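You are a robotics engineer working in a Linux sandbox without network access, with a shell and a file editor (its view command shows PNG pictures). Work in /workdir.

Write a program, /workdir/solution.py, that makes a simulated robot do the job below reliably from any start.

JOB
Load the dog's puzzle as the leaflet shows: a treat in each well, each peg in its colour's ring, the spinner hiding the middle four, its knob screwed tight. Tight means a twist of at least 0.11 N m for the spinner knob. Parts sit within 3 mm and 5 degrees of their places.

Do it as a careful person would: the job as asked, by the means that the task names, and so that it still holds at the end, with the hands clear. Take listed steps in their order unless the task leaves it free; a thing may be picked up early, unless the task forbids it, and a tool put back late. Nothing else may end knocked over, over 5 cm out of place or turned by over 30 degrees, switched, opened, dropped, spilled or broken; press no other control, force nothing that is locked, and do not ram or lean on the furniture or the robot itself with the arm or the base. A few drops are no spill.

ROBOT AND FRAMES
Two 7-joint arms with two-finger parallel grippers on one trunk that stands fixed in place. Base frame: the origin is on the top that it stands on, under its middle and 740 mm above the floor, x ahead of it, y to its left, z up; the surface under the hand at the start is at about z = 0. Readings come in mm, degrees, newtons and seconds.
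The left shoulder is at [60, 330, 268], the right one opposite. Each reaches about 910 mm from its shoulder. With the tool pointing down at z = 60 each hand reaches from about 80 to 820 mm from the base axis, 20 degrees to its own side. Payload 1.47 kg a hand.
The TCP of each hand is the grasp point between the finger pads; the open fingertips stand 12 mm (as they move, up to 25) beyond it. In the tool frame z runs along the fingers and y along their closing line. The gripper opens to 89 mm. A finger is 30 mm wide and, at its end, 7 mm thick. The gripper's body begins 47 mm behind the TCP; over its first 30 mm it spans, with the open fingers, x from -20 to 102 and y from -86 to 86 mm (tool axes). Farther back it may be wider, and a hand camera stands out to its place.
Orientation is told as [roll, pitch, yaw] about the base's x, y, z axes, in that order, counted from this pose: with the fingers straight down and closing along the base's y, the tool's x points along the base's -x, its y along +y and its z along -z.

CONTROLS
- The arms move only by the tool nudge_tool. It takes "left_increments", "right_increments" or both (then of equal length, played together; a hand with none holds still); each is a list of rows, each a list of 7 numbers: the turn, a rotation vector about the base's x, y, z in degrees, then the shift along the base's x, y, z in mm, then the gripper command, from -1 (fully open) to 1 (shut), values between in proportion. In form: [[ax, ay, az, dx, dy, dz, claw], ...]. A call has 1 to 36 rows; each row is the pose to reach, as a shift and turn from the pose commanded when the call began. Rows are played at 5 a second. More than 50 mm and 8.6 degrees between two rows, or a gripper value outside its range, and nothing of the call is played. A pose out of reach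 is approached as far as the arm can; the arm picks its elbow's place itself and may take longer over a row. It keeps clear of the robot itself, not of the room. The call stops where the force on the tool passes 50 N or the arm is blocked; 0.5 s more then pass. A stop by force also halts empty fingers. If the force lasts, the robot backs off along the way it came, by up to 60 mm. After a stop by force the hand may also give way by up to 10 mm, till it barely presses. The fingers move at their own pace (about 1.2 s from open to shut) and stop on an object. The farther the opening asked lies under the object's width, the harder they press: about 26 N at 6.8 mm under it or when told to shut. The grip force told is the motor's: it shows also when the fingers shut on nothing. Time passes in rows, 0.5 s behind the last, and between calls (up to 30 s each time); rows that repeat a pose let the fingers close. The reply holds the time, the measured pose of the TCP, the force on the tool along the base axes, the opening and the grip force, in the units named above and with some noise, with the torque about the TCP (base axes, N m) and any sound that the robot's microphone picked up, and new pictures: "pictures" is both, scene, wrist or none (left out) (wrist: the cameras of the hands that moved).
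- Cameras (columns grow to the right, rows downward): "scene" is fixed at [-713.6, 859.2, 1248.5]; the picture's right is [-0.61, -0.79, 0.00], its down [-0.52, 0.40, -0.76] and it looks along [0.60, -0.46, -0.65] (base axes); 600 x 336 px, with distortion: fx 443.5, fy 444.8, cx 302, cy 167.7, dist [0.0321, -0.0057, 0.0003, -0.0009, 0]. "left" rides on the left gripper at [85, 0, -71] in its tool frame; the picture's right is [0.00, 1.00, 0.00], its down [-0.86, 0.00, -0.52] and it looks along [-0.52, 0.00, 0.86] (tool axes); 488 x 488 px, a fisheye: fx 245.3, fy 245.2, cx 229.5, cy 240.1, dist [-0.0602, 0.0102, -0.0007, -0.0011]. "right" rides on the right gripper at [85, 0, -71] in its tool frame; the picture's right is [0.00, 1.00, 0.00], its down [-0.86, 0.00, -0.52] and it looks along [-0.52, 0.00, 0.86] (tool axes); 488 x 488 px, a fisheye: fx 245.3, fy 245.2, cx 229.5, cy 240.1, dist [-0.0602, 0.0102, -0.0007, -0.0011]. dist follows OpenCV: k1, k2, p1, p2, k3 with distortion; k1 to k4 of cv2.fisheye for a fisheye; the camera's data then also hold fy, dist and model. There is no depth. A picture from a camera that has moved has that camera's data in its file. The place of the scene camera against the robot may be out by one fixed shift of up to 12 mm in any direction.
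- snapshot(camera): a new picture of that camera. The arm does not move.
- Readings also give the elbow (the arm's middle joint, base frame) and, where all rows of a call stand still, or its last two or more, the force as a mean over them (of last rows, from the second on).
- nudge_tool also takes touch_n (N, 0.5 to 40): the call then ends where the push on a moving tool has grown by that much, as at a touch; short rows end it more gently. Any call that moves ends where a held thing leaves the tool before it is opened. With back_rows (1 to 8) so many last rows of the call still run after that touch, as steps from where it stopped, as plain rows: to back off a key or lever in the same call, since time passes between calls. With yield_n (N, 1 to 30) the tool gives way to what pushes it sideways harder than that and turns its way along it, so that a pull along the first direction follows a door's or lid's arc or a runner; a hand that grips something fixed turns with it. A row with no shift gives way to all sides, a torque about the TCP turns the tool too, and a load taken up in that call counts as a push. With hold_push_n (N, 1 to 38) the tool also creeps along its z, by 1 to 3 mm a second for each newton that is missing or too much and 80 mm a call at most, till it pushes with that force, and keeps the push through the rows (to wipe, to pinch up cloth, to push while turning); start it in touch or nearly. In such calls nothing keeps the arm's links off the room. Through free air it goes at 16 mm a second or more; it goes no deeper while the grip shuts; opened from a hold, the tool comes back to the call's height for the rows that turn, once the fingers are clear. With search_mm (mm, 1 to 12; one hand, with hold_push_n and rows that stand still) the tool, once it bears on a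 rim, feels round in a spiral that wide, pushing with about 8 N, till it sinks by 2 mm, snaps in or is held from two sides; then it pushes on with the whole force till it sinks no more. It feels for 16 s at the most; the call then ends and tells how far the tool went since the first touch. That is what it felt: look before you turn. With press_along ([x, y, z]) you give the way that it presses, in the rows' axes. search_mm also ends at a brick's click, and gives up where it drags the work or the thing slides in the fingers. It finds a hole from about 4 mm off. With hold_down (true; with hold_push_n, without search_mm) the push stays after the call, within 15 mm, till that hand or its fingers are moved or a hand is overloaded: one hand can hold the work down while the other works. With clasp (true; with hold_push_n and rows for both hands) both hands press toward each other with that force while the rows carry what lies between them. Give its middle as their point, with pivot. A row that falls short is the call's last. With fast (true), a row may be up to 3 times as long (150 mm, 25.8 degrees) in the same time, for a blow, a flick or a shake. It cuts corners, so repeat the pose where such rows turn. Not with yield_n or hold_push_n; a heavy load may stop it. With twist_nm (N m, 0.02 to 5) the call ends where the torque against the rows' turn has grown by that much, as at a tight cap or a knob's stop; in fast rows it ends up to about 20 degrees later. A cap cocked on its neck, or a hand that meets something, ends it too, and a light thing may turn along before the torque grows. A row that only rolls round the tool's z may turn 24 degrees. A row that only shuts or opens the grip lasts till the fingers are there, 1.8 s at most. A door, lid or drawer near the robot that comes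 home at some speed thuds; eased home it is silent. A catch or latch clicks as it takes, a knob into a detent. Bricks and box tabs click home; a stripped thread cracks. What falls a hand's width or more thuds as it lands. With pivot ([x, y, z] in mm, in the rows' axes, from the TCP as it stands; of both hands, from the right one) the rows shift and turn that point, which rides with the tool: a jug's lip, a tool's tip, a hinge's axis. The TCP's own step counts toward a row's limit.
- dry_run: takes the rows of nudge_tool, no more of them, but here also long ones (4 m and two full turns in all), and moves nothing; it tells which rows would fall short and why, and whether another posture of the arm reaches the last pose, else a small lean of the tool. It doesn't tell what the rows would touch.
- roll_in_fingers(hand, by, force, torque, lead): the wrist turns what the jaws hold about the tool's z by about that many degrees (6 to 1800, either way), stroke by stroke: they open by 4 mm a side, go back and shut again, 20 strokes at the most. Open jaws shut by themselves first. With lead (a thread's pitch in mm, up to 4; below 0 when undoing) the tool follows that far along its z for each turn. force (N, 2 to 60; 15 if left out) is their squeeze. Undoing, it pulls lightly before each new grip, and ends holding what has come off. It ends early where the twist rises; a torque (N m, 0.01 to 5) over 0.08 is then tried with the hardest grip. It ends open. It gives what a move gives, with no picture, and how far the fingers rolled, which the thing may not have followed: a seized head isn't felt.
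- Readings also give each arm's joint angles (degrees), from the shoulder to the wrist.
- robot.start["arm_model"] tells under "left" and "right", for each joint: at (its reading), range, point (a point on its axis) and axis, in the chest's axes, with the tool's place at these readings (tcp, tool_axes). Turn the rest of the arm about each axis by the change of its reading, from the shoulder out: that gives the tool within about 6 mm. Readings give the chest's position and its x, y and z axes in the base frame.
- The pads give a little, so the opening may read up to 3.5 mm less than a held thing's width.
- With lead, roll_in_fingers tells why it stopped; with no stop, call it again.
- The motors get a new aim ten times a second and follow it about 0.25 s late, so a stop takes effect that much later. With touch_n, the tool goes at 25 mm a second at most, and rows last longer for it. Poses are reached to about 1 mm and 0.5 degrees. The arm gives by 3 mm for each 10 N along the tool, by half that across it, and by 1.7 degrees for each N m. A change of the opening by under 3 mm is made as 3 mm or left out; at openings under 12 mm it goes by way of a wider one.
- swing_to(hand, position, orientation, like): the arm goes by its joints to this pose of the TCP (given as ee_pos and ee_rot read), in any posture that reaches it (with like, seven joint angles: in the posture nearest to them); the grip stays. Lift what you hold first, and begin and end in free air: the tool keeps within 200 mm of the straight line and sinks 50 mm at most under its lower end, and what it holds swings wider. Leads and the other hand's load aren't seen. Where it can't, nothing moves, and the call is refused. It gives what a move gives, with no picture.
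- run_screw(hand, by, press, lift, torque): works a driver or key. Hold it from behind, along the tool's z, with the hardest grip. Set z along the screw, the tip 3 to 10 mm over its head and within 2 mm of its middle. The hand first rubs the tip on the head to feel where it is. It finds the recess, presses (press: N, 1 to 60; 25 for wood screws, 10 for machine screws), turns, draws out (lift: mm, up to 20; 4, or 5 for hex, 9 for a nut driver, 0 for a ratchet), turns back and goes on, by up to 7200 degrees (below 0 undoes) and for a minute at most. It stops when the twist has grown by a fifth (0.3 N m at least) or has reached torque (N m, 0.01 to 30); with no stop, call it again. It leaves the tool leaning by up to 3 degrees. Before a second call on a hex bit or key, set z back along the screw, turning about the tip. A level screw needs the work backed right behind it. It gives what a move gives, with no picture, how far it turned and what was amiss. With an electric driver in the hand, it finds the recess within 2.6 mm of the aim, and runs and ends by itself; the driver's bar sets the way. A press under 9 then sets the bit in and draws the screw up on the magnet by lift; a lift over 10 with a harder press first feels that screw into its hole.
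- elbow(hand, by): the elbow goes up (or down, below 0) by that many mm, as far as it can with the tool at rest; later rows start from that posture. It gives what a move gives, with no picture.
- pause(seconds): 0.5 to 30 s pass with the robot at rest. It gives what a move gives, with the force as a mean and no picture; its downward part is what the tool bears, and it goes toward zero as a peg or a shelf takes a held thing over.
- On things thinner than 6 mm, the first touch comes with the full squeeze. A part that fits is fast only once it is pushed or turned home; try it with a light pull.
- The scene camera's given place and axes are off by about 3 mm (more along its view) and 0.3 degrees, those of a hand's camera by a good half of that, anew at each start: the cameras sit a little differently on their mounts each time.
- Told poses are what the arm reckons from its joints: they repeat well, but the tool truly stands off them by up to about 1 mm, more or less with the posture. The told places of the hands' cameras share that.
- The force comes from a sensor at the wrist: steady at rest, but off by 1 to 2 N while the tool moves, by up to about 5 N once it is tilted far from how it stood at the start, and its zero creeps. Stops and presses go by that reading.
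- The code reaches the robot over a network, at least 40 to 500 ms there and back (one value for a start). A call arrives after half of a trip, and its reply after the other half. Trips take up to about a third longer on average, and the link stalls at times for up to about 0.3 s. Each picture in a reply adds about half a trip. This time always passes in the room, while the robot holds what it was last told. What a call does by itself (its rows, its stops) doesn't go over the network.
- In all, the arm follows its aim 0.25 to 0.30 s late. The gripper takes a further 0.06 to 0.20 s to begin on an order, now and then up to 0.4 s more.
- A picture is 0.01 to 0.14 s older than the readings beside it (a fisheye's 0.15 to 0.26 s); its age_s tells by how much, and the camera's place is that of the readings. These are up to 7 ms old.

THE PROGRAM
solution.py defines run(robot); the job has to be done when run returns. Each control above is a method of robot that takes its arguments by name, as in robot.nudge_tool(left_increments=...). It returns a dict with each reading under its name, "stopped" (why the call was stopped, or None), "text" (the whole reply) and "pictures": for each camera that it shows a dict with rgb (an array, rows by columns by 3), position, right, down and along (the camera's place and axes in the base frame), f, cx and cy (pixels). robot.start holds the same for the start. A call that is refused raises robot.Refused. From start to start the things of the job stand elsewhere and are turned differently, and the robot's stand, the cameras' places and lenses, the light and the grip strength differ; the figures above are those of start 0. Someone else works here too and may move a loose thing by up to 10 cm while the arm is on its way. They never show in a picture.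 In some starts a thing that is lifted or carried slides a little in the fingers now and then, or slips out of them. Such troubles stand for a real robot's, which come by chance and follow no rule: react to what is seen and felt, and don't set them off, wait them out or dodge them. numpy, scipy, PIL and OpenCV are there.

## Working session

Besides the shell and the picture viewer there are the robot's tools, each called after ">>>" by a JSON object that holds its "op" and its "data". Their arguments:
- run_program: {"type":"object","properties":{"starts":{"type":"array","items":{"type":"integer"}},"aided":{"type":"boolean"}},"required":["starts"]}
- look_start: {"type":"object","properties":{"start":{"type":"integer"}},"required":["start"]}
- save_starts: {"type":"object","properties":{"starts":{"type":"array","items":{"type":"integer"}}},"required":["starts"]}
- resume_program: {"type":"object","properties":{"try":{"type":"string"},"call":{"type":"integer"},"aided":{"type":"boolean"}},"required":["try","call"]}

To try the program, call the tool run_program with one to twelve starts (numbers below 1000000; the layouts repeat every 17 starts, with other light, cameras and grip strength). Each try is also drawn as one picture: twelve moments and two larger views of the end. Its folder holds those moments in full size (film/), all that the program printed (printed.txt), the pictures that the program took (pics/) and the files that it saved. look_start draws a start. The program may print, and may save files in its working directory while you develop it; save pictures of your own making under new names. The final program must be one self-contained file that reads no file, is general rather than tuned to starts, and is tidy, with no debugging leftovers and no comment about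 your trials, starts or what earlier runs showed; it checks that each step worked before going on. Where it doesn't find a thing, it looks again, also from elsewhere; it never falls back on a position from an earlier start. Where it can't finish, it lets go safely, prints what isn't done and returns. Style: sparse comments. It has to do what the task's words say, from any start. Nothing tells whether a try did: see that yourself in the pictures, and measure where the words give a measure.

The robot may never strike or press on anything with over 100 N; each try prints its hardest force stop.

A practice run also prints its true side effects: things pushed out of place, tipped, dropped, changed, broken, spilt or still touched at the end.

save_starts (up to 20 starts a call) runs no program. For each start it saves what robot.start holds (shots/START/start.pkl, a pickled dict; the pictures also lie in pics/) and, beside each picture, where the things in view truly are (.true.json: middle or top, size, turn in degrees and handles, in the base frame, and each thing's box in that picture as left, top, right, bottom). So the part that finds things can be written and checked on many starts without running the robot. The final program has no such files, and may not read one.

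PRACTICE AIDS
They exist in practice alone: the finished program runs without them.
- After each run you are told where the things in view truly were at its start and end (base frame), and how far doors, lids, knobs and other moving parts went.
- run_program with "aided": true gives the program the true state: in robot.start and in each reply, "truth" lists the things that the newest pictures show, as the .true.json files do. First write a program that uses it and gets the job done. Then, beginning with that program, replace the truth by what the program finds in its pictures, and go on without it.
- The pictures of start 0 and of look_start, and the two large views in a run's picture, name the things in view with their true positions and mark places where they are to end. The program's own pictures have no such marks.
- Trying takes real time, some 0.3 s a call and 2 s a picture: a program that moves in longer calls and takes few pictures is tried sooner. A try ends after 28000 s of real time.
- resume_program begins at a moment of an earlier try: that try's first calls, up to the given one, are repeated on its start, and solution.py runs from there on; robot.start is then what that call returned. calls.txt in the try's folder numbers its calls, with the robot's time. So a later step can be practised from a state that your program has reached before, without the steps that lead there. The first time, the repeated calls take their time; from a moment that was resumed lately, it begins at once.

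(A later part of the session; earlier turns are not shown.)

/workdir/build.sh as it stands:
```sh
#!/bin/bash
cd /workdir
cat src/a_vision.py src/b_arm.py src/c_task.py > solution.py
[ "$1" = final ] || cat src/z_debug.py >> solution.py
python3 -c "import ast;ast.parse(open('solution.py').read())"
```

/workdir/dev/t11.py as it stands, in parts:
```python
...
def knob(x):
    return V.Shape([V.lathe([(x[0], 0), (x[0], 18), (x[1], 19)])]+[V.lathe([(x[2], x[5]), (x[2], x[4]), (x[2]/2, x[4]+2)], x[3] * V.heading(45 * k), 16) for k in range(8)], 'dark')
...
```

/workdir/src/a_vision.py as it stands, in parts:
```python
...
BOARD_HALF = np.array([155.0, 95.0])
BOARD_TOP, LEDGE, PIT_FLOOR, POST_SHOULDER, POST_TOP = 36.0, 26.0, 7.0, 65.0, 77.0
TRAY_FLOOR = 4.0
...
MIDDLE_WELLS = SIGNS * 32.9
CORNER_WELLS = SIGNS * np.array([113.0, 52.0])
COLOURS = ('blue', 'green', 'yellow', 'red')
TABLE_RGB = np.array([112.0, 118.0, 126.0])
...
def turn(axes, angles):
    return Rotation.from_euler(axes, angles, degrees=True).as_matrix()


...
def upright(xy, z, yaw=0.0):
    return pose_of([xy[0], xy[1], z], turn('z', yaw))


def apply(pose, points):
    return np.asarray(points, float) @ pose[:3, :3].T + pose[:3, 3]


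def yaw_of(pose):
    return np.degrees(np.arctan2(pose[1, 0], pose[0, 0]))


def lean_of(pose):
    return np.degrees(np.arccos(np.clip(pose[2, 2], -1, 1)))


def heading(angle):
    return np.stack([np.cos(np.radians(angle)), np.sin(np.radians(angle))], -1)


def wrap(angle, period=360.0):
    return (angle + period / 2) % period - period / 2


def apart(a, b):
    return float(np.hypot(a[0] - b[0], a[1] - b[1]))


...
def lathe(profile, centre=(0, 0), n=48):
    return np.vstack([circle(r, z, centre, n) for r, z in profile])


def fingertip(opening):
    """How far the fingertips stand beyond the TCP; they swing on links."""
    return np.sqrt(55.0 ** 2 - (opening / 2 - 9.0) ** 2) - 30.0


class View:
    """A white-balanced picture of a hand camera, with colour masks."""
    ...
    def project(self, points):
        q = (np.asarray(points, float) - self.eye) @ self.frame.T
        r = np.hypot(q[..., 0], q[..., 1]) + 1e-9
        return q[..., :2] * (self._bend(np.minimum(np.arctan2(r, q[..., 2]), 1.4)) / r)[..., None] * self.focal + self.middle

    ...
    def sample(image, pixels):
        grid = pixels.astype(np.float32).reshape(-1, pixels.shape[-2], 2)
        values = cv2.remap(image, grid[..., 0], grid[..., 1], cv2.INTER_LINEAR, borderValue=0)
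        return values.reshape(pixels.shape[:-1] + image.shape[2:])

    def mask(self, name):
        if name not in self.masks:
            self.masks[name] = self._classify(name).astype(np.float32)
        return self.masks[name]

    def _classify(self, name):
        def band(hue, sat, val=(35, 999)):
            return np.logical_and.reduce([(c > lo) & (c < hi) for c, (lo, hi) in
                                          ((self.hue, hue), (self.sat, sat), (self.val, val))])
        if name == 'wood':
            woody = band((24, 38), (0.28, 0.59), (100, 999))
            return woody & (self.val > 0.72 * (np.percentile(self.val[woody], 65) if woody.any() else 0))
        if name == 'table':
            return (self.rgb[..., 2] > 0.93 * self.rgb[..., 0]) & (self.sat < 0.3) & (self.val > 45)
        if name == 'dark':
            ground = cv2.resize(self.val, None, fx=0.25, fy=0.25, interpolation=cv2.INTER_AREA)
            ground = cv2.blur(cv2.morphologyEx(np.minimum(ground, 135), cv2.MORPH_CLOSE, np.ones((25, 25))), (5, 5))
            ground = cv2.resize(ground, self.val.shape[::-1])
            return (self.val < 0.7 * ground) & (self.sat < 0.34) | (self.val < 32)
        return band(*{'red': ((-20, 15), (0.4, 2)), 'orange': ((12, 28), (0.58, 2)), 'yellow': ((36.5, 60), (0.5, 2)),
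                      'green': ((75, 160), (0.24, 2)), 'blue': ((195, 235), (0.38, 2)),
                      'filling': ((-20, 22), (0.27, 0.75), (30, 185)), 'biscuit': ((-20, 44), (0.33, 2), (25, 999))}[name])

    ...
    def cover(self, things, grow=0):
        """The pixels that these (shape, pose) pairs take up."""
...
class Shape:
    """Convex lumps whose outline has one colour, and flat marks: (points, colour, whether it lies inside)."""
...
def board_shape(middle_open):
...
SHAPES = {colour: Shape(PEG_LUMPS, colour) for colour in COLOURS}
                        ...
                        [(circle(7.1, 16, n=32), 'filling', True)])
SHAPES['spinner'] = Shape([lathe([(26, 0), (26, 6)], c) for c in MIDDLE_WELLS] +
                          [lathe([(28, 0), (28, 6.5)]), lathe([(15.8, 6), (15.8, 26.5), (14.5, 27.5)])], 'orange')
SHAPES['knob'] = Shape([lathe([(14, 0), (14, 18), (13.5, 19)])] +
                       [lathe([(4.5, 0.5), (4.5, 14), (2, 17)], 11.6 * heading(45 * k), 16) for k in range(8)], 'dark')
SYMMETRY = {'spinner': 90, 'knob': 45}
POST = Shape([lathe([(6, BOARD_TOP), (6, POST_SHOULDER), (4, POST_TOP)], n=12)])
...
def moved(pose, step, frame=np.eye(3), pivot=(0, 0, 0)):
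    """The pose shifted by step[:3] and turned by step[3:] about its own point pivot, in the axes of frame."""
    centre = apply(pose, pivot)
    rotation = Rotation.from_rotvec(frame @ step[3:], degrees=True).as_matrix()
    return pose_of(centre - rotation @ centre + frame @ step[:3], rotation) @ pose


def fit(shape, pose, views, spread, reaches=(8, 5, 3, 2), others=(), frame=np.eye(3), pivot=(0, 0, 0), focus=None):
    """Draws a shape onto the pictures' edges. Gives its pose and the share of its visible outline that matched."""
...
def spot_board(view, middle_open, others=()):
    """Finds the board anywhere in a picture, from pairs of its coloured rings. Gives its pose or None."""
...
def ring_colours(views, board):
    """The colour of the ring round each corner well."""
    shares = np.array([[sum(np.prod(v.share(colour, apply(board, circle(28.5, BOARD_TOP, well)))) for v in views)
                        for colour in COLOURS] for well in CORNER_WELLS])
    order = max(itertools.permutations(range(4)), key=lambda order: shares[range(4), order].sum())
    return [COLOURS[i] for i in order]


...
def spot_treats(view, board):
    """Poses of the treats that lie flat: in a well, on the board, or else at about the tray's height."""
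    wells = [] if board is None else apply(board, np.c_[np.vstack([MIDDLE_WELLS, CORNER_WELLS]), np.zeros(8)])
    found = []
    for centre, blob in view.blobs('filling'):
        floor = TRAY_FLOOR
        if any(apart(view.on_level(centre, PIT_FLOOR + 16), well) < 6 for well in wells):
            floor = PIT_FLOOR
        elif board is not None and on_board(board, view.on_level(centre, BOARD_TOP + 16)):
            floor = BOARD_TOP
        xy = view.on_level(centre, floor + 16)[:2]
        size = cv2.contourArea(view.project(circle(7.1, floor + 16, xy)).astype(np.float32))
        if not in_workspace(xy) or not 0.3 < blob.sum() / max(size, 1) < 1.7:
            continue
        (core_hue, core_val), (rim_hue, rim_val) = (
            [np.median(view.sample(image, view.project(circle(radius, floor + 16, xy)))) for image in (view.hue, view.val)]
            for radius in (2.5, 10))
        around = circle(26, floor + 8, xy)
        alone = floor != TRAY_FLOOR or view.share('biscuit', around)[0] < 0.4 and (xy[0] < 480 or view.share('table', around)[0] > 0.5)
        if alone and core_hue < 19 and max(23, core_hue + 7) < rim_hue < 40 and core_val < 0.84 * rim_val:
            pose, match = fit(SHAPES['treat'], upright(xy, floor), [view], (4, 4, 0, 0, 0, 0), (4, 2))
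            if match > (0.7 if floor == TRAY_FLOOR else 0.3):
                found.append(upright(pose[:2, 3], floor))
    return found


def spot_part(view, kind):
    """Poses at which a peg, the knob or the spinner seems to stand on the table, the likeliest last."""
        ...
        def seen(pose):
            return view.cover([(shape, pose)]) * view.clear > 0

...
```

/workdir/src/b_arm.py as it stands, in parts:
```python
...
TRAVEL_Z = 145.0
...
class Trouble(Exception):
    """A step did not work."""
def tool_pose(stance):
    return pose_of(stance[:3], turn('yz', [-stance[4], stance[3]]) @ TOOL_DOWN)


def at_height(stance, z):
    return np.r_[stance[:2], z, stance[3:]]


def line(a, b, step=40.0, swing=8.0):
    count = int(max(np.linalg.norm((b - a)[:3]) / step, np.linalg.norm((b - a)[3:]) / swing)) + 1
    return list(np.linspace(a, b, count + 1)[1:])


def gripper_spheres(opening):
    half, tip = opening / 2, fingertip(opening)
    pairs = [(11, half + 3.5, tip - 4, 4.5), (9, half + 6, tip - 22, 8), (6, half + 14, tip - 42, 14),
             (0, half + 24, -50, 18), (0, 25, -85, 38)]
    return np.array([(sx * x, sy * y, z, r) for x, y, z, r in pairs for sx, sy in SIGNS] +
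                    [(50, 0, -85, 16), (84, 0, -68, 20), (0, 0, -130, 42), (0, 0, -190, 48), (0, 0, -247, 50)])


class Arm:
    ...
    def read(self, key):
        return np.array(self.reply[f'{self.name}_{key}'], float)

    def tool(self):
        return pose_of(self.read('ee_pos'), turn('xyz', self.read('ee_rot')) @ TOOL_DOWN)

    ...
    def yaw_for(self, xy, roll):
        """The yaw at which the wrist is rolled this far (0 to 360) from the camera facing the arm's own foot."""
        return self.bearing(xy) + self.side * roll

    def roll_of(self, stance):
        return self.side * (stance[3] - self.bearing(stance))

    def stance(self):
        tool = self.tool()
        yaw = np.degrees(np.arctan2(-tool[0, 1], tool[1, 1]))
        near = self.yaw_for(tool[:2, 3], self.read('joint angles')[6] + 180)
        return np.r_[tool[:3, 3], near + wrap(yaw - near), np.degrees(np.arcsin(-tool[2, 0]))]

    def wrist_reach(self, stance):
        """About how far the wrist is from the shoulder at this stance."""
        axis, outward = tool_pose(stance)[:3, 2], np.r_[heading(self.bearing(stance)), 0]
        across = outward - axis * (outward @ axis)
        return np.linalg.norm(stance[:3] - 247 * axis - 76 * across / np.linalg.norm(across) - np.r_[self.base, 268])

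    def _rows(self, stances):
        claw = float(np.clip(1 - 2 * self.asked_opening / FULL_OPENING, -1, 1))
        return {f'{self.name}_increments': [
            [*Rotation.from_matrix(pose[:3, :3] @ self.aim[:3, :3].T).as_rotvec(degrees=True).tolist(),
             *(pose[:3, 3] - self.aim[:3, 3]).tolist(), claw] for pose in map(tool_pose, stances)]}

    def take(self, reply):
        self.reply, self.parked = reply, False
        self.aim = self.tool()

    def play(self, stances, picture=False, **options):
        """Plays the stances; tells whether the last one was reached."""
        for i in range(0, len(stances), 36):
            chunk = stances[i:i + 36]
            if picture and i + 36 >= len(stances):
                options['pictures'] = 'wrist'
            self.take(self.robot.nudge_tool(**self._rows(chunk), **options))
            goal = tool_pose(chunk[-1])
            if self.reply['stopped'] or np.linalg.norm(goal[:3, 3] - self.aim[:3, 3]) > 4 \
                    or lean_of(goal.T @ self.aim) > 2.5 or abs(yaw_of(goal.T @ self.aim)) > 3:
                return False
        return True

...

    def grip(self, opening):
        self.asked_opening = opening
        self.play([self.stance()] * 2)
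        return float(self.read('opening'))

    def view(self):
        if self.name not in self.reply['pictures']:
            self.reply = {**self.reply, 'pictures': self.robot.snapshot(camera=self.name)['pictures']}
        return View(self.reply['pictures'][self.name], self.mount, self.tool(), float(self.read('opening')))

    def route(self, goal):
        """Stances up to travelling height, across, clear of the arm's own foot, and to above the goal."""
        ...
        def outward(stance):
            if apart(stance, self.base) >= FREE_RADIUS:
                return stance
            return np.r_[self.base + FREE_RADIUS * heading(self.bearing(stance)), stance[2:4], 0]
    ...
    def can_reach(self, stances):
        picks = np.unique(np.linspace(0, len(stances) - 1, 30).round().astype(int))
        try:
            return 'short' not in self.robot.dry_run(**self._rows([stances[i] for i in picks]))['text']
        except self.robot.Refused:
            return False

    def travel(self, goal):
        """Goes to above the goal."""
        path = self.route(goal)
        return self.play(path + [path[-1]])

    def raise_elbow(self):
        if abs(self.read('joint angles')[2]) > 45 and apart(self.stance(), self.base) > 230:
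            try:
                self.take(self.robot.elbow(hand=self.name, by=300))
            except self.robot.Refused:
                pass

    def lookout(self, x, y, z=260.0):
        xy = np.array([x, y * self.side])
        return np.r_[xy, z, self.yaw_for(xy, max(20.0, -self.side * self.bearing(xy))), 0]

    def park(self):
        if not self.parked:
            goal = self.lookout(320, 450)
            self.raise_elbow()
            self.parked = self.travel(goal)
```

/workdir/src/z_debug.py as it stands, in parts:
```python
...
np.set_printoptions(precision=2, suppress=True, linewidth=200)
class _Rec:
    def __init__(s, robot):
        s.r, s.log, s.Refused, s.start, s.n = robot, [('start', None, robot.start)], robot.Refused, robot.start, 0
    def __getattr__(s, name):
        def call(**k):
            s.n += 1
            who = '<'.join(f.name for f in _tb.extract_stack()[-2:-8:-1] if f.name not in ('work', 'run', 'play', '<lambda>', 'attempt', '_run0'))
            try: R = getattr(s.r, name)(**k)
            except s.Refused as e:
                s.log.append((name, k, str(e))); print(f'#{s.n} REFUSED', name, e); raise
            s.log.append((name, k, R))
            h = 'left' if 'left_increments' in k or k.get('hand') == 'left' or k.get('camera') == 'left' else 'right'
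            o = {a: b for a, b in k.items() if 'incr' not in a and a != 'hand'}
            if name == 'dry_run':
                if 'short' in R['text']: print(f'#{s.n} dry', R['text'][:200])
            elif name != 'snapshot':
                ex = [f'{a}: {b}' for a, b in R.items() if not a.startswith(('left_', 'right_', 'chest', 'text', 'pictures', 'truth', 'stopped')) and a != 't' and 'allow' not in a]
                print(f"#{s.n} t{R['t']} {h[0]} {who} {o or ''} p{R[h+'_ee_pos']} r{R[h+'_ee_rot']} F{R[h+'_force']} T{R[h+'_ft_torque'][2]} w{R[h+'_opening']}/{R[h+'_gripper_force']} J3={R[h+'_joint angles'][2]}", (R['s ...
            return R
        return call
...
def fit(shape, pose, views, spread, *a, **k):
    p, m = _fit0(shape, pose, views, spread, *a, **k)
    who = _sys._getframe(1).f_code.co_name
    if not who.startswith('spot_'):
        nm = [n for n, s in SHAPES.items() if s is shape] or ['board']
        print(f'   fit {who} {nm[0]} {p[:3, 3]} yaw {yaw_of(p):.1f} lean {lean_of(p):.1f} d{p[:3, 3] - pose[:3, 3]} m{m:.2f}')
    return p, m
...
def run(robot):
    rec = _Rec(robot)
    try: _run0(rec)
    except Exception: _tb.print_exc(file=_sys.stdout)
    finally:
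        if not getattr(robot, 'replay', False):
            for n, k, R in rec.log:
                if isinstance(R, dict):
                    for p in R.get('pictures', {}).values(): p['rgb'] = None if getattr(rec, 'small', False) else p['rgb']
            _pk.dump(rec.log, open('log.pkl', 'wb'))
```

View /tmp/m.png

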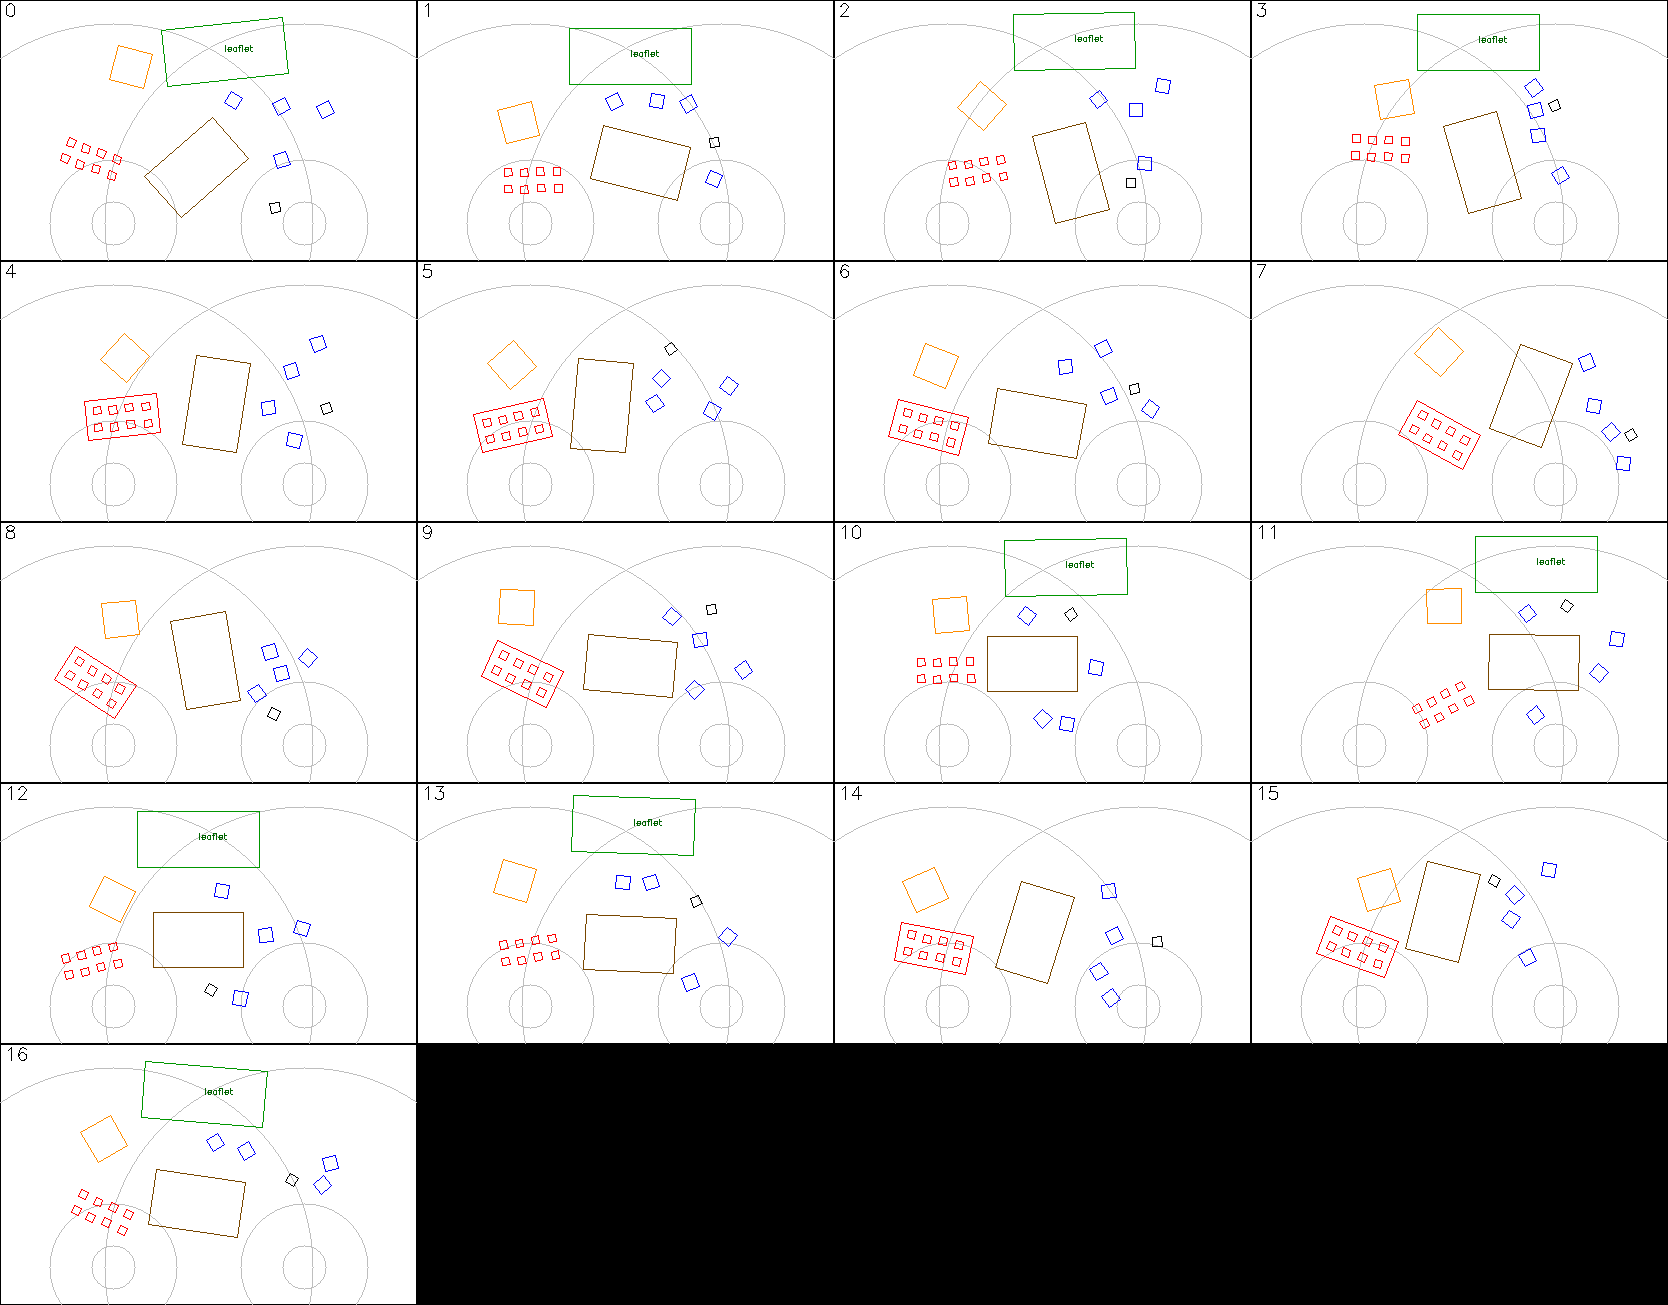

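```bash
cd /workdir && cp -r src src_v1 && python3 - <<'EOF'
s=open('src/a_vision.py').read()
s=s.replace("""SHAPES['spinner'] = Shape([lathe([(26, 0), (26, 6)], c) for c in MIDDLE_WELLS] +
                          [lathe([(28, 0), (28, 6.5)]),""","""SHAPES['spinner'] = Shape([lathe([(26, 0), (26, 7.4)], c) for c in MIDDLE_WELLS] +
                          [lathe([(28, 0), (28, 7.4)]),""")
s=s.replace("""SHAPES['knob'] = Shape([lathe([(14, 0), (14, 18), (13.5, 19)])] +
                       [lathe([(4.5, 0.5), (4.5, 14), (2, 17)], 11.6 * heading(45 * k), 16) for k in range(8)], 'dark')""",
"""SHAPES['knob'] = Shape([lathe([(14.1, 0), (14.1, 18), (13.2, 19)])] +
                       [lathe([(3.4, 1), (3.4, 14), (1.7, 16)], 13 * heading(45 * k), 16) for k in range(8)], 'dark')""")
s=s.replace("""        if name == 'dark':""","""        if name == 'bare':
            return (self.mask('table') > 0) & (self.val < 150)
        if name == 'dark':""")
open('src/a_vision.py','w').write(s)

s=open('src/b_arm.py').read()
old=s[s.index("    def stance(self):"):s.index("    def wrist_reach")]
s=s.replace(old,'''    def stance(self):
        yaw = np.degrees(np.arctan2(-self.aim[0, 1], self.aim[1, 1]))
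        near = self.yaw_for(self.aim[:2, 3], self.read('joint angles')[6] + 180)
        return np.r_[self.aim[:3, 3], near + wrap(yaw - near), np.degrees(np.arcsin(-self.aim[2, 0]))]

''')
old=s[s.index("    def play(self"):s.index("    def grip(self")]
s=s.replace(old,'''    def play(self, stances, **options):
        """Plays the stances; tells whether the last one was reached."""
        for i in range(0, len(stances), 36):
            chunk = stances[i:i + 36]
            self.take(self.robot.nudge_tool(**self._rows(chunk), **options))
            goal = tool_pose(chunk[-1])
            miss = np.r_[self.aim[:3, 3] - goal[:3, 3],
                         Rotation.from_matrix(self.aim[:3, :3] @ goal[:3, :3].T).as_rotvec(degrees=True)]
            if self.reply['stopped'] or np.linalg.norm(miss[:3]) > 4 or np.linalg.norm(miss[3:]) > 3:
                return False
            # Rows count from the commanded pose, round which the reached one scatters.
            if np.linalg.norm(miss[:3]) < 1.5 and 'hold_push_n' not in options:
                self.aim = moved(goal, 0.25 * miss)
        return True

    def move(self, goal, step=40.0, **options):
        return self.play(line(self.stance(), np.array(goal, float), step), **options)

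    def rise(self):
        stance = self.stance()
        return stance[2] > TRAVEL_Z - 5 or self.move(at_height(stance, TRAVEL_Z), 25)

''')
s=s.replace('''        if abs(self.read('joint angles')[2]) > 45 and apart(self.stance(), self.base) > 230:''',
'''        if abs(self.read('joint angles')[2]) > 45 and apart(self.stance(), self.base) > 230 and self.rise():''')
s=s.replace('''        if self.name not in self.reply['pictures']:
            self.reply = {**self.reply, 'pictures': self.robot.snapshot(camera=self.name)['pictures']}
        return View(self.reply['pictures'][self.name], self.mount, self.tool(), float(self.read('opening')))
''','''        picture = self.reply['pictures'].get(self.name) or self.robot.snapshot(camera=self.name)['pictures'][self.name]
        return View(picture, self.mount, self.tool(), float(self.read('opening')))
''')
open('src/b_arm.py','w').write(s)
EOF
cat > src/c_task.py <<'EOF'


# For each kind of part: its width in the grip, and how far above its foot the fingertips reach down.
GRIPS = {'treat': (26.0, 7.0), 'spinner': (32.0, 10.0), 'knob': (32.5, 4.0), **{colour: (30.5, 27.0) for colour in COLOURS}}
# The (radius, height) of the cylinders that a standing part takes up.
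TIERS = {'treat': [(13, 16)], 'knob': [(16, 19)], 'spinner': [(72, 8), (16, 28)], **{colour: [(23, 18), (15, 51)] for colour in COLOURS}}
LOOKOUTS = [(330, 330), (330, 110), (300, 520), (240, 60), (430, 400)]
MIDDLE = np.zeros(2)
THREAD_PITCH = 1.25
TIGHT_NM = 0.16
TRIES = 8


class Puzzle:
    def __init__(self, robot):
        self.robot = robot
        self.arms = [Arm(robot, 'left'), Arm(robot, 'right')]
        self.board = self.colours = None
        self.seen = {kind: [] for kind in GRIPS}
        self.fitted = {}
        self.filled = set()
        # The arm in use, the kind of part that it holds, and that part's pose in the tool's frame.
        self.arm, self.load, self.held = self.arms[0], None, None

    # Seeing

    def carried(self, view):
        return [(SHAPES[self.load], view.tool @ self.held)] if self.load else []

    def see_board(self, view, focus=None):
        """Measures the board anew in this view; tells whether it was seen."""
        middle_open = 'spinner' not in self.fitted

        def refine(guess):
            others = [(POST, guess), *self.carried(view)] + [(SHAPES[kind], guess @ pose) for kind, pose in self.fitted.items()]
            return fit(board_shape(middle_open), guess, [view], (8, 8, 0.5, 0.1, 0.1, 4), others=others, focus=focus)
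        pose, match = (None, 0) if self.board is None else refine(self.board)
        if match < 0.7:
            guess = spot_board(view, middle_open, self.carried(view))
            if guess is not None:
                if self.board is not None and abs(wrap(yaw_of(guess) - yaw_of(self.board))) > 90:
                    guess = guess @ upright((0, 0), 0, 180)
                pose, match = max((pose, match), refine(guess), key=lambda result: result[1])
        if match < 0.55:
            return False
        anchor = np.r_[MIDDLE if focus is None else focus, BOARD_TOP]
        yaw = yaw_of(pose)
        self.board = upright((apply(pose, anchor) - turn('z', yaw) @ anchor)[:2], 0, yaw)
        return True

    def note(self, view):
        """Remembers the loose parts in this view, and gives them."""
        found = {kind: spot_part(view, kind) for kind in GRIPS if kind not in ('treat', self.load, *self.fitted)}
        treats = spot_treats(view, self.board)
        found['treat'] = [pose for pose in treats if pose[2, 3] != PIT_FLOOR]
        for pose in treats:
            if pose[2, 3] == PIT_FLOOR:
                self.filled.add(min(map(tuple, WELLS), key=lambda well: apart(self.site(well), pose[:2, 3])))
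        for kind, poses in found.items():
            for pose in poses:
                self.forget(kind, pose)
                self.seen[kind].append(pose)
        return found

    def forget(self, kind, pose):
        self.seen[kind] = [p for p in self.seen[kind] if apart(p[:2, 3], pose[:2, 3]) > 22]

    def look(self, arm):
        view = arm.view()
        self.see_board(view)
        self.note(view)
        return view

    def survey(self, enough, arms=None):
        """Looks over the table from one place after another until enough() holds."""
        for (x, y), arm in itertools.product(LOOKOUTS, arms or self.arms):
            if enough():
                return
            self.use(arm)
            if arm.travel(arm.lookout(x, y)):
                self.look(arm)

    def calibrate(self, arm):
        """Finds how the hand's camera sits, by looking at the board from several sides."""
        self.use(arm)
        views = []
        for roll, z in ((40, 190), (100, TRAVEL_Z), (170, TRAVEL_Z), (240, TRAVEL_Z)):
            middle = self.board[:2, 3]
            yaw = arm.yaw_for(middle, roll)
            if arm.travel(np.r_[middle + 25 * heading(yaw), z, yaw, 0]):
                before, view = self.board, arm.view()
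                if self.see_board(view):
                    views = views + [view] if apart(before[:2, 3], self.board[:2, 3]) < 9 else [view]
                    self.note(view)
        if len(views) >= 3:
            mount, match = calibrate(views, self.board, 'spinner' not in self.fitted)
            if match > 0.6:
                arm.mount, arm.calibrated = mount, True
                self.colours = self.colours or ring_colours(views, self.board)

    # Choosing stances

    def use(self, arm):
        """Makes this the working arm, with the other one out of the way."""
        self.arm = arm
        for other in self.arms:
            if other is not arm:
                other.park()

    def site(self, spot, z=0.0):
        return apply(self.board, np.r_[spot, z])

    def columns(self, ignore=None):
        """(x, y, radius, top) of all that stands on the table, but for the board and the part at ignore."""
        parts = [(kind, pose) for kind, poses in self.seen.items() for pose in poses] + \
                [(kind, self.board @ pose) for kind, pose in self.fitted.items()]
        return [(*arm.base, 76, 330) for arm in self.arms] + [(0, 0, 62, 999), (*self.board[:2, 3], 6, POST_TOP)] + \
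               [(*pose[:2, 3], radius, pose[2, 3] + top) for kind, pose in parts for radius, top in TIERS[kind]
                if ignore is None or apart(pose[:2, 3], ignore) > 15]

    def crowding(self, stance, opening, ignore=None, over_board=False):
        """A penalty that grows as the hand comes near anything."""
        spheres = gripper_spheres(opening)
        centres, radii = apply(tool_pose(stance), spheres[:, :3]), spheres[:, 3]
        gaps = [np.min(np.hypot(np.maximum(np.hypot(*(centres[:, :2] - (x, y)).T) - radius, 0),
                                np.maximum(centres[:, 2] - top, 0)) - radii) for x, y, radius, top in self.columns(ignore)]
        if not over_board:
            outside = abs(apply(np.linalg.inv(self.board), centres)) - np.r_[BOARD_HALF, BOARD_TOP]
            gaps.append(np.min(np.linalg.norm(np.maximum(outside, 0), axis=1) - radii))
        # The leaflet leans back behind the parts.
        foot = max(530.0, stance[0] + 45)
        gaps.append(np.min((foot + 0.5 * centres[:, 2] - centres[:, 0]) * 0.89 - radii))
        return float(np.sum(np.maximum(15 - np.array(gaps), 0) ** 2) / 10)

    @staticmethod
    def strain(arm, stance):
        """A penalty for stances at the limits of the arm or far from where it is."""
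        reach = [arm.wrist_reach(stance), arm.wrist_reach(at_height(stance, TRAVEL_Z))]
        roll = arm.roll_of(stance)
        return max(0, max(reach) - 615) + max(0, 150 - min(reach)) + 0.3 * max(0, abs(roll - 180) - 145) + \
            0.01 * abs(roll - arm.roll_of(arm.stance()))

    @staticmethod
    def grasp_stance(kind, pose, yaw, tilt):
        width, low = GRIPS[kind]
        low = max(low, 2 + 14 * np.sin(np.radians(tilt)))
        depth = (SHAPES[kind].height - low) / 2
        pad = tool_pose([0, 0, 0, yaw, tilt])[:3, 2] * (fingertip(width) - depth)
        return np.r_[pose[:3, 3] + [0, 0, low + depth] - pad, yaw, tilt]

    @staticmethod
    def snap_yaw(kind, pose, yaw):
        """The nearest yaw at which each pad meets two lobes of the knob."""
        return yaw + wrap(yaw_of(pose) + 22.5 - yaw, 45) if kind == 'knob' else yaw

    def grasps(self, kind, pose, target):
        """(penalty, arm, stance) for the ways to take a part."""
        xy, options = pose[:2, 3], []
        for arm in self.arms:
            # Near its own foot an arm has to lean the hand, with the camera outward.
            radius = min(apart(xy, arm.base), apart(target, arm.base) + 30)
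            tilt = 0.0 if radius > 222 else min(4 + (222 - radius) * 0.19, 27.0)
            detour = 25 * (apart(target, arm.base) > 690) + 10 * (not arm.calibrated) + 0.3 * tilt + \
                0.1 * max(0, -arm.side * xy[1] - 120) + 10 * (kind == 'knob' and tilt > 0)
            for roll in (range(20, 341, 10) if tilt == 0 else range(165, 196, 15)):
                stance = self.grasp_stance(kind, pose, self.snap_yaw(kind, pose, arm.yaw_for(xy, roll)), tilt)
                crowding = self.crowding(stance, GRIPS[kind][0] + 16, xy, pose[2, 3] >= BOARD_TOP)
                options.append((detour + self.strain(arm, stance) + crowding, arm, stance))
        return sorted(options, key=lambda option: option[0])

    def placing_stance(self, point, yaw):
        """The stance at which the held part stands upright with its foot at this point."""
        tilt = np.degrees(np.arctan2(-self.held[0, 2], -self.held[2, 2]))
        return np.r_[point - tool_pose([0, 0, 0, yaw, tilt])[:3, :3] @ self.held[:3, 3], yaw, tilt]

    def fitting_stance(self, spot, z, yaw):
        """The same for a place on the board; for the spinner, at the nearest yaw that lays its leaves over the wells."""
        if self.load == 'spinner':
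            yaw += wrap(yaw_of(self.board) - yaw_of(tool_pose(self.placing_stance(np.zeros(3), yaw)) @ self.held), 90)
        return self.placing_stance(self.site(spot, z), yaw)

    def approach(self, options):
        """Travels to above the best of these stances that its arm can reach, and gives it."""
        tried = []
        for _, arm, stance in sorted(options, key=lambda option: option[0]):
            if len(tried) >= 12:
                break
            if any(a is arm and abs(yaw - stance[3]) < 19 for a, yaw in tried):
                continue
            tried.append((arm, stance[3]))
            self.use(arm)
            arm.raise_elbow()
            path = arm.route(stance)
            arrived = arm.can_reach(path + line(path[-1], stance)) and arm.travel(stance)
            self.check_grip()
            if arrived:
                return stance
        raise Trouble('out of reach')

    # Taking a part

    def pick(self, kind, target):
        """Takes a part of this kind and lifts it."""
        self.survey(lambda: self.seen[kind])
        if not self.seen[kind]:
            raise Trouble('not found')
        pose = self.seen[kind][-1]
        if kind == 'treat':
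            pose = max(self.seen[kind], key=lambda p: min(apart(p[:2, 3], arm.base) for arm in self.arms) + 99 * p[2, 3])
        shape, (width, low) = SHAPES[kind], GRIPS[kind]
        for _ in range(4):
            options = self.grasps(kind, pose, target)
            if not options[0][1].calibrated:
                self.calibrate(options[0][1])
            for arm in self.arms:
                arm.asked_opening = width + 24
            self.forget(kind, pose)
            stance = self.approach(options)
            far = self.arm.view()
            found = self.note(far)[kind]
            if not found:
                raise Trouble('not where it was')
            expected, pose = pose, min(found, key=lambda p: apart(p[:2, 3], pose[:2, 3]))
            if apart(expected[:2, 3], pose[:2, 3]) < 15:
                break
        else:
            raise Trouble('it keeps moving')
        arm, spin = self.arm, 20 * (kind in SYMMETRY)
        stance = self.grasp_stance(kind, pose, stance[3], stance[4])
        rise = shape.height - low + 12
        if not (arm.move(at_height(stance, max(stance[2] + rise, 90))) and arm.move(at_height(stance, stance[2] + rise), 5, touch_n=6)):
            raise Trouble('the hand met something')
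        near = arm.view()
        self.forget(kind, pose)
        if kind == 'treat':
            pose = fit(shape, pose, [far, near], (5, 5, 5, 0, 0, 0))[0]
            pose[2, 3] = min((0.0, TRAY_FLOOR, BOARD_TOP), key=lambda z: abs(z - pose[2, 3]))
        pose, match = fit(shape, pose, [near], (5, 5, 0, 0, 0, spin))
        if match < 0.5:
            raise Trouble('not where it was')
        stance = self.grasp_stance(kind, pose, self.snap_yaw(kind, pose, stance[3]), stance[4])
        arm.asked_opening = width + 14
        arm.play(line(arm.stance(), at_height(stance, stance[2] + rise - 4), 5) + line(at_height(stance, stance[2] + rise - 4), stance, 5),
                 touch_n=5)
        if arm.stance()[2] > stance[2] + 2.5:
            raise Trouble('the fingers met something')
        arm.grip(0)
        self.load, self.held = kind, np.linalg.inv(arm.tool()) @ pose
        self.held[1, 3] = 0
        self.check_grip()
        arm.rise()

    def check_grip(self):
        if self.load and abs(self.arm.read('opening') - GRIPS[self.load][0] + 1.7) > 5:
            self.load = None
            raise Trouble('it is not in the fingers')

    def see_held(self):
        """Measures anew how the part lies in the fingers, and gives the view."""
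        self.check_grip()
        view, shape = self.arm.view(), SHAPES[self.load]
        frame, grip = turn('z', self.arm.stance()[3]), (0, 0, (shape.height + GRIPS[self.load][1]) / 2)
        spin = 5 * (self.load in SYMMETRY)
        pose, match = fit(shape, view.tool @ self.held, [view], (3, 0.5, 0, 0, 0, spin), (5, 3, 2), frame=frame)
        slid, better = fit(shape, view.tool @ self.held, [view], (6, 0.5, 6, 0, 12, spin), (12, 8, 5, 3, 2), frame=frame, pivot=grip)
        self.held = np.linalg.inv(view.tool) @ (slid if better > match + 0.12 else pose)
        return view

    def foot(self):
        return (self.arm.tool() @ self.held)[2, 3]

    def let_go(self):
        self.arm.grip(GRIPS[self.load][0] + 12)
        self.load = None
        self.arm.rise()

    def set_down(self, target):
        """Stands the held part on a bare spot, from where an upright hand can take it to the target."""
        arm, kind = self.arm, self.load
        radius, columns = TIERS[kind][0][0], np.array(self.columns())

        def awkwardness(arm, xy):
            return max(0, abs(apart(xy, arm.base) - 450) - 190)

        def penalty(xy):
            room = min(np.min(np.hypot(*(columns[:, :2] - xy).T) - columns[:, 2]), 520 - xy[0],
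                       np.max(abs(apply(np.linalg.inv(self.board), [*xy, 0])[:2]) - BOARD_HALF)) - radius
            return 3 * max(0, 45 - room) + awkwardness(arm, xy) + 0.03 * apart(xy, arm.stance()) + \
                min(awkwardness(a, xy) + awkwardness(a, target) for a in self.arms)
        spots = sorted(map(np.array, itertools.product(range(160, 481, 20), range(-560, 561, 20))), key=penalty)
        for _ in range(8):
            xy = spots[0]
            spots = [spot for spot in spots if apart(spot, xy) > 70]
            stances = [self.placing_stance(np.r_[xy, 0], arm.yaw_for(xy, roll)) for roll in range(20, 341, 20)]
            stance = self.approach([(self.strain(arm, s) + self.crowding(s, GRIPS[kind][0] + 12), arm, s) for s in stances])
            view = self.see_held()
            pixels = view.project(lathe([(r, 0) for r in np.linspace(5, radius + 22, 6)], xy))
            visible = view.sample(view.clear * (1 - view.cover(self.carried(view), 4)), pixels) > 0.99
            if np.sum(visible & (view.sample(view.mask('bare'), pixels) < 0.5)) > 0.06 * visible.sum():
                continue
            arm.move(self.placing_stance(np.r_[xy, -3], stance[3]), 5, touch_n=3)
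            self.check_grip()
            if self.foot() < 6:
                self.seen[kind].append(upright(xy, 0, yaw_of(arm.tool() @ self.held)))
                return self.let_go()
            arm.rise()
        raise Trouble('no free spot')

    # Putting a part in its place

    def bring(self, kind, spot, hover, seat):
        """Fetches a part, and centres it with its foot at the height hover over its place on the board."""
        if not self.load:
            self.pick(kind, self.site(spot))
        arm = self.arm
        if apart(self.site(spot), arm.base) > 700 or kind == 'knob' and lean_of(self.held) < 177:
            self.set_down(self.site(spot))
            self.pick(kind, self.site(spot))
            arm = self.arm
        for _ in range(4):
            point, options = self.site(spot), []
            for roll in range(20, 341, 10):
                stance = self.fitting_stance(spot, seat, arm.yaw_for(point, roll))
                blind = 0.03 * apart(apply(tool_pose(stance), [85, 0, -71]), self.board[:2, 3])
                unwound = 0.1 * abs(roll - 180 - 140 * arm.side) * (kind == 'knob')
                options.append((self.strain(arm, stance) + self.crowding(stance, GRIPS[kind][0] + 12, point, True) + blind + unwound,
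                                arm, stance))
            self.approach(options)
            if not self.see_board(self.see_held()):
                self.survey(lambda: self.see_board(arm.view()), [arm])
            elif apart(point, self.site(spot)) < 15:
                return self.align(spot, hover)
        raise Trouble('the board keeps moving')

    def align(self, spot, z):
        """Centres the part over its place with its foot at this height, by what the camera sees of both."""
        arm = self.arm
        for _ in range(4):
            stance = self.fitting_stance(spot, z, arm.stance()[3])
            arm.play(line(arm.stance(), stance, 20) + [stance])
            if not self.see_board(self.see_held(), spot):
                raise Trouble('the board is not in sight')
            miss = self.fitting_stance(spot, z, arm.stance()[3]) - arm.stance()
            if np.linalg.norm(miss[:3]) < 2.5 and np.linalg.norm(miss[3:]) < 3:
                return
            if np.linalg.norm(miss[:2]) > 15:
                break
        raise Trouble('it does not come over its place')

    def lower(self, spot, z, force):
        """Lowers the part straight into its place, until its foot is at this height or it touches."""
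        arm = self.arm
        goal = self.fitting_stance(spot, z, arm.stance()[3])
        arm.play([at_height(goal, arm.stance()[2])] + line(at_height(goal, arm.stance()[2]), goal, 3), touch_n=force)
        self.check_grip()

    def insert(self, spot, mouth, seat):
        """Lowers the part to its seat, and feels for the way in if it bears on the rim."""
        for search in (False, True, False, True):
            self.lower(spot, seat - 3, 4)
            if search and self.foot() > seat + 2:
                self.arm.play([self.arm.stance()] * 3, hold_push_n=8, search_mm=3, press_along=[0, 0, -1])
                self.check_grip()
            if self.foot() < seat + 2:
                return
            self.arm.move(at_height(self.arm.stance(), self.arm.stance()[2] + mouth + 4 - self.foot()), 10)
            self.align(spot, mouth + 4)
        raise Trouble('it does not go in')

    def put_treat(self, well):
        if tuple(well) in self.filled:
            return
        self.bring('treat', well, BOARD_TOP + 6, BOARD_TOP - 6)
        tips = apply(self.arm.aim, [(x, 0, fingertip(24)) for x in (-14, 14)])[:, 2].min()
        self.lower(well, self.foot() - (tips - BOARD_TOP - 0.5), 2)
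        self.let_go()
        self.look(self.arm)
        if tuple(well) not in self.filled:
            raise Trouble('the treat is not in its well')

    def measure(self, view, kind):
        """A fitted part's pose on the board, as this view shows it, or None."""
        others = [(SHAPES[other], self.board @ pose) for other, pose in self.fitted.items()
                  if other != kind and (kind == 'spinner' or other != 'spinner')]
        spread = (0.3, 0.3, 4, 0.3, 0.3, 15 * (kind in SYMMETRY))
        pose, match = fit(SHAPES[kind], self.board @ self.fitted[kind], [view], spread, others=others)
        return np.linalg.inv(self.board) @ pose if match > 0.45 else None

    def put_on(self, kind, spot, mouth, seat):
        self.bring(kind, spot, mouth + 6, seat)
        self.insert(spot, mouth, seat)
        self.fitted[kind] = upright(spot, seat)
        self.seen[kind] = []
        self.let_go()
        pose = self.measure(self.look(self.arm), kind)
        if pose is None or abs(pose[2, 3] - seat) > 2.5:
            del self.fitted[kind]
            raise Trouble('it is not seated')

    def put_peg(self, colour):
        self.put_on(colour, CORNER_WELLS[self.colours.index(colour)], BOARD_TOP, LEDGE)

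    def put_knob(self):
        self.bring('knob', MIDDLE, POST_TOP + 5, POST_SHOULDER)
        self.insert(MIDDLE, POST_TOP, POST_TOP - 3)
        arm = self.arm
        sweep = min(300.0, 160 + arm.side * (arm.roll_of(arm.stance()) - 180))
        arm.play(line(arm.stance(), arm.stance() - [0, 0, 0, sweep, 0], swing=12), hold_push_n=4, twist_nm=0.1)
        self.check_grip()
        self.fitted['knob'] = upright(MIDDLE, POST_SHOULDER)
        self.seen['knob'] = []
        for _ in range(5):
            arm.take(self.robot.roll_in_fingers(hand=arm.name, by=1800, force=15, torque=TIGHT_NM, lead=THREAD_PITCH))
            if arm.reply['stopped'] and self.knob_is_tight():
                break
        else:
            raise Trouble('it does not get tight')
        self.let_go()
        view = self.look(arm)
        self.measure(view, 'knob')
        self.measure(view, 'spinner')

    def knob_is_tight(self):
        """Turns the knob on, degree by degree, to read how hard it resists."""
        arm = self.arm
        arm.grip(0)
        for _ in range(12):
            arm.play([arm.stance() - [0, 0, 0, 1.5, 0]] * 2)
            if arm.read('ft_torque')[2] >= TIGHT_NM:
                return True
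        return False

    # The job

    def recover(self, keep_load):
        """Gets the hand clear after a failed step, and looks at what lies below it."""
        if self.load:
            self.arm.rise()
            self.check_grip()
            if not keep_load:
                self.set_down(self.site(MIDDLE))
        else:
            self.arm.grip(max(self.arm.asked_opening, 45.0))
            self.arm.rise()
            self.look(self.arm)

    def attempt(self, step, *arguments):
        for count in range(TRIES):
            try:
                if count:
                    self.recover(keep_load=count % 2)
                step(*arguments)
                return True
            except (Trouble, self.robot.Refused) as trouble:
                print(f'Retrying: {trouble}')
        return False

    def work(self):
        """Does the steps in their order; gives the names of those that are left undone."""
        for arm in self.arms:
            self.look(arm)
        self.survey(lambda: self.board is not None and len(self.seen['treat']) >= 6 and all(self.seen.values()))
        steps = [('a treat in a middle well', self.put_treat, well) for well in MIDDLE_WELLS] + \
                [('the spinner', self.put_on, 'spinner', MIDDLE, POST_TOP, BOARD_TOP), ('the knob', self.put_knob)] + \
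                [('a treat in a corner well', self.put_treat, well) for well in CORNER_WELLS] + \
                [(f'the {colour} peg', self.put_peg, colour) for colour in COLOURS]
        while steps and self.board is not None and self.attempt(*steps[0][1:]):
            steps.pop(0)
        return [step[0] for step in steps]


def run(robot):
    puzzle = Puzzle(robot)
    undone = puzzle.work()
    for arm in puzzle.arms:
        arm.park()
    print('Not done: ' + ', '.join(undone) if undone else 'The puzzle is loaded.')
EOF
python3 - <<'EOF'
import re
s=open('/workdir/src/a_vision.py').read()
s=s.replace("COLOURS = (","WELLS = np.vstack([MIDDLE_WELLS, CORNER_WELLS])\nCOLOURS = (",1)
s=s.replace("np.c_[np.vstack([MIDDLE_WELLS, CORNER_WELLS]), np.zeros(8)]","np.c_[WELLS, np.zeros(8)]")
open('/workdir/src/a_vision.py','w').write(s)
s=open('/workdir/src/z_debug.py').read()
s=s[:s.index("    finally:")]+'''    finally:
        for n, k, R in rec.log:
            if isinstance(R, dict):
                for p in R.get('pictures', {}).values(): p['rgb'] = None
        _pk.dump(rec.log, open('log.pkl', 'wb'))
        print('SUMMARY', *_ev, sep='\\n')
_ev = []
_print0 = print
def print(*a, **k):
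    if a and isinstance(a[0], str) and a[0].startswith(('Retry', 'Not done', 'The puzzle')): _ev.append(f'#{_Rec.n} {a[0]}')
    _print0(*a, **k)
'''
s=s.replace("s.n += 1","s.n += 1; _Rec.n = s.n").replace("class _Rec:\n","class _Rec:\n    n = 0\n")
s=s.replace("except Exception: _tb.print_exc(file=_sys.stdout)","except Exception: _tb.print_exc(file=_sys.stdout); _ev.append('CRASH ' + _tb.format_exc()[-600:])")
s=s.replace("print('SUMMARY', *_ev, sep='\\n')","print('\\n' * 3 + ' ' * 2200 + '\\nSUMMARY', *_ev, sep='\\n')")
s=s.replace("print(f'   fit {who} {nm[0]} {p[:3, 3]} yaw {yaw_of(p):.1f} lean {lean_of(p):.1f} d{p[:3, 3] - pose[:3, 3]} m{m:.2f}')",
 "print(f'   fit {who} {nm[0]} {p[:3, 3]} yaw {yaw_of(p):.1f} lean {lean_of(p):.1f} d{k.get(\"frame\", np.eye(3)).T @ (p[:3, 3] - pose[:3, 3])} m{m:.2f}')")
s=s.replace("print('\\n' * 3 + ' ' * 2200 + '\\nSUMMARY'","print('SUMMARY'")
open('/workdir/src/z_debug.py','w').write(s)
EOF
./build.sh
```

```text
(no output)
```

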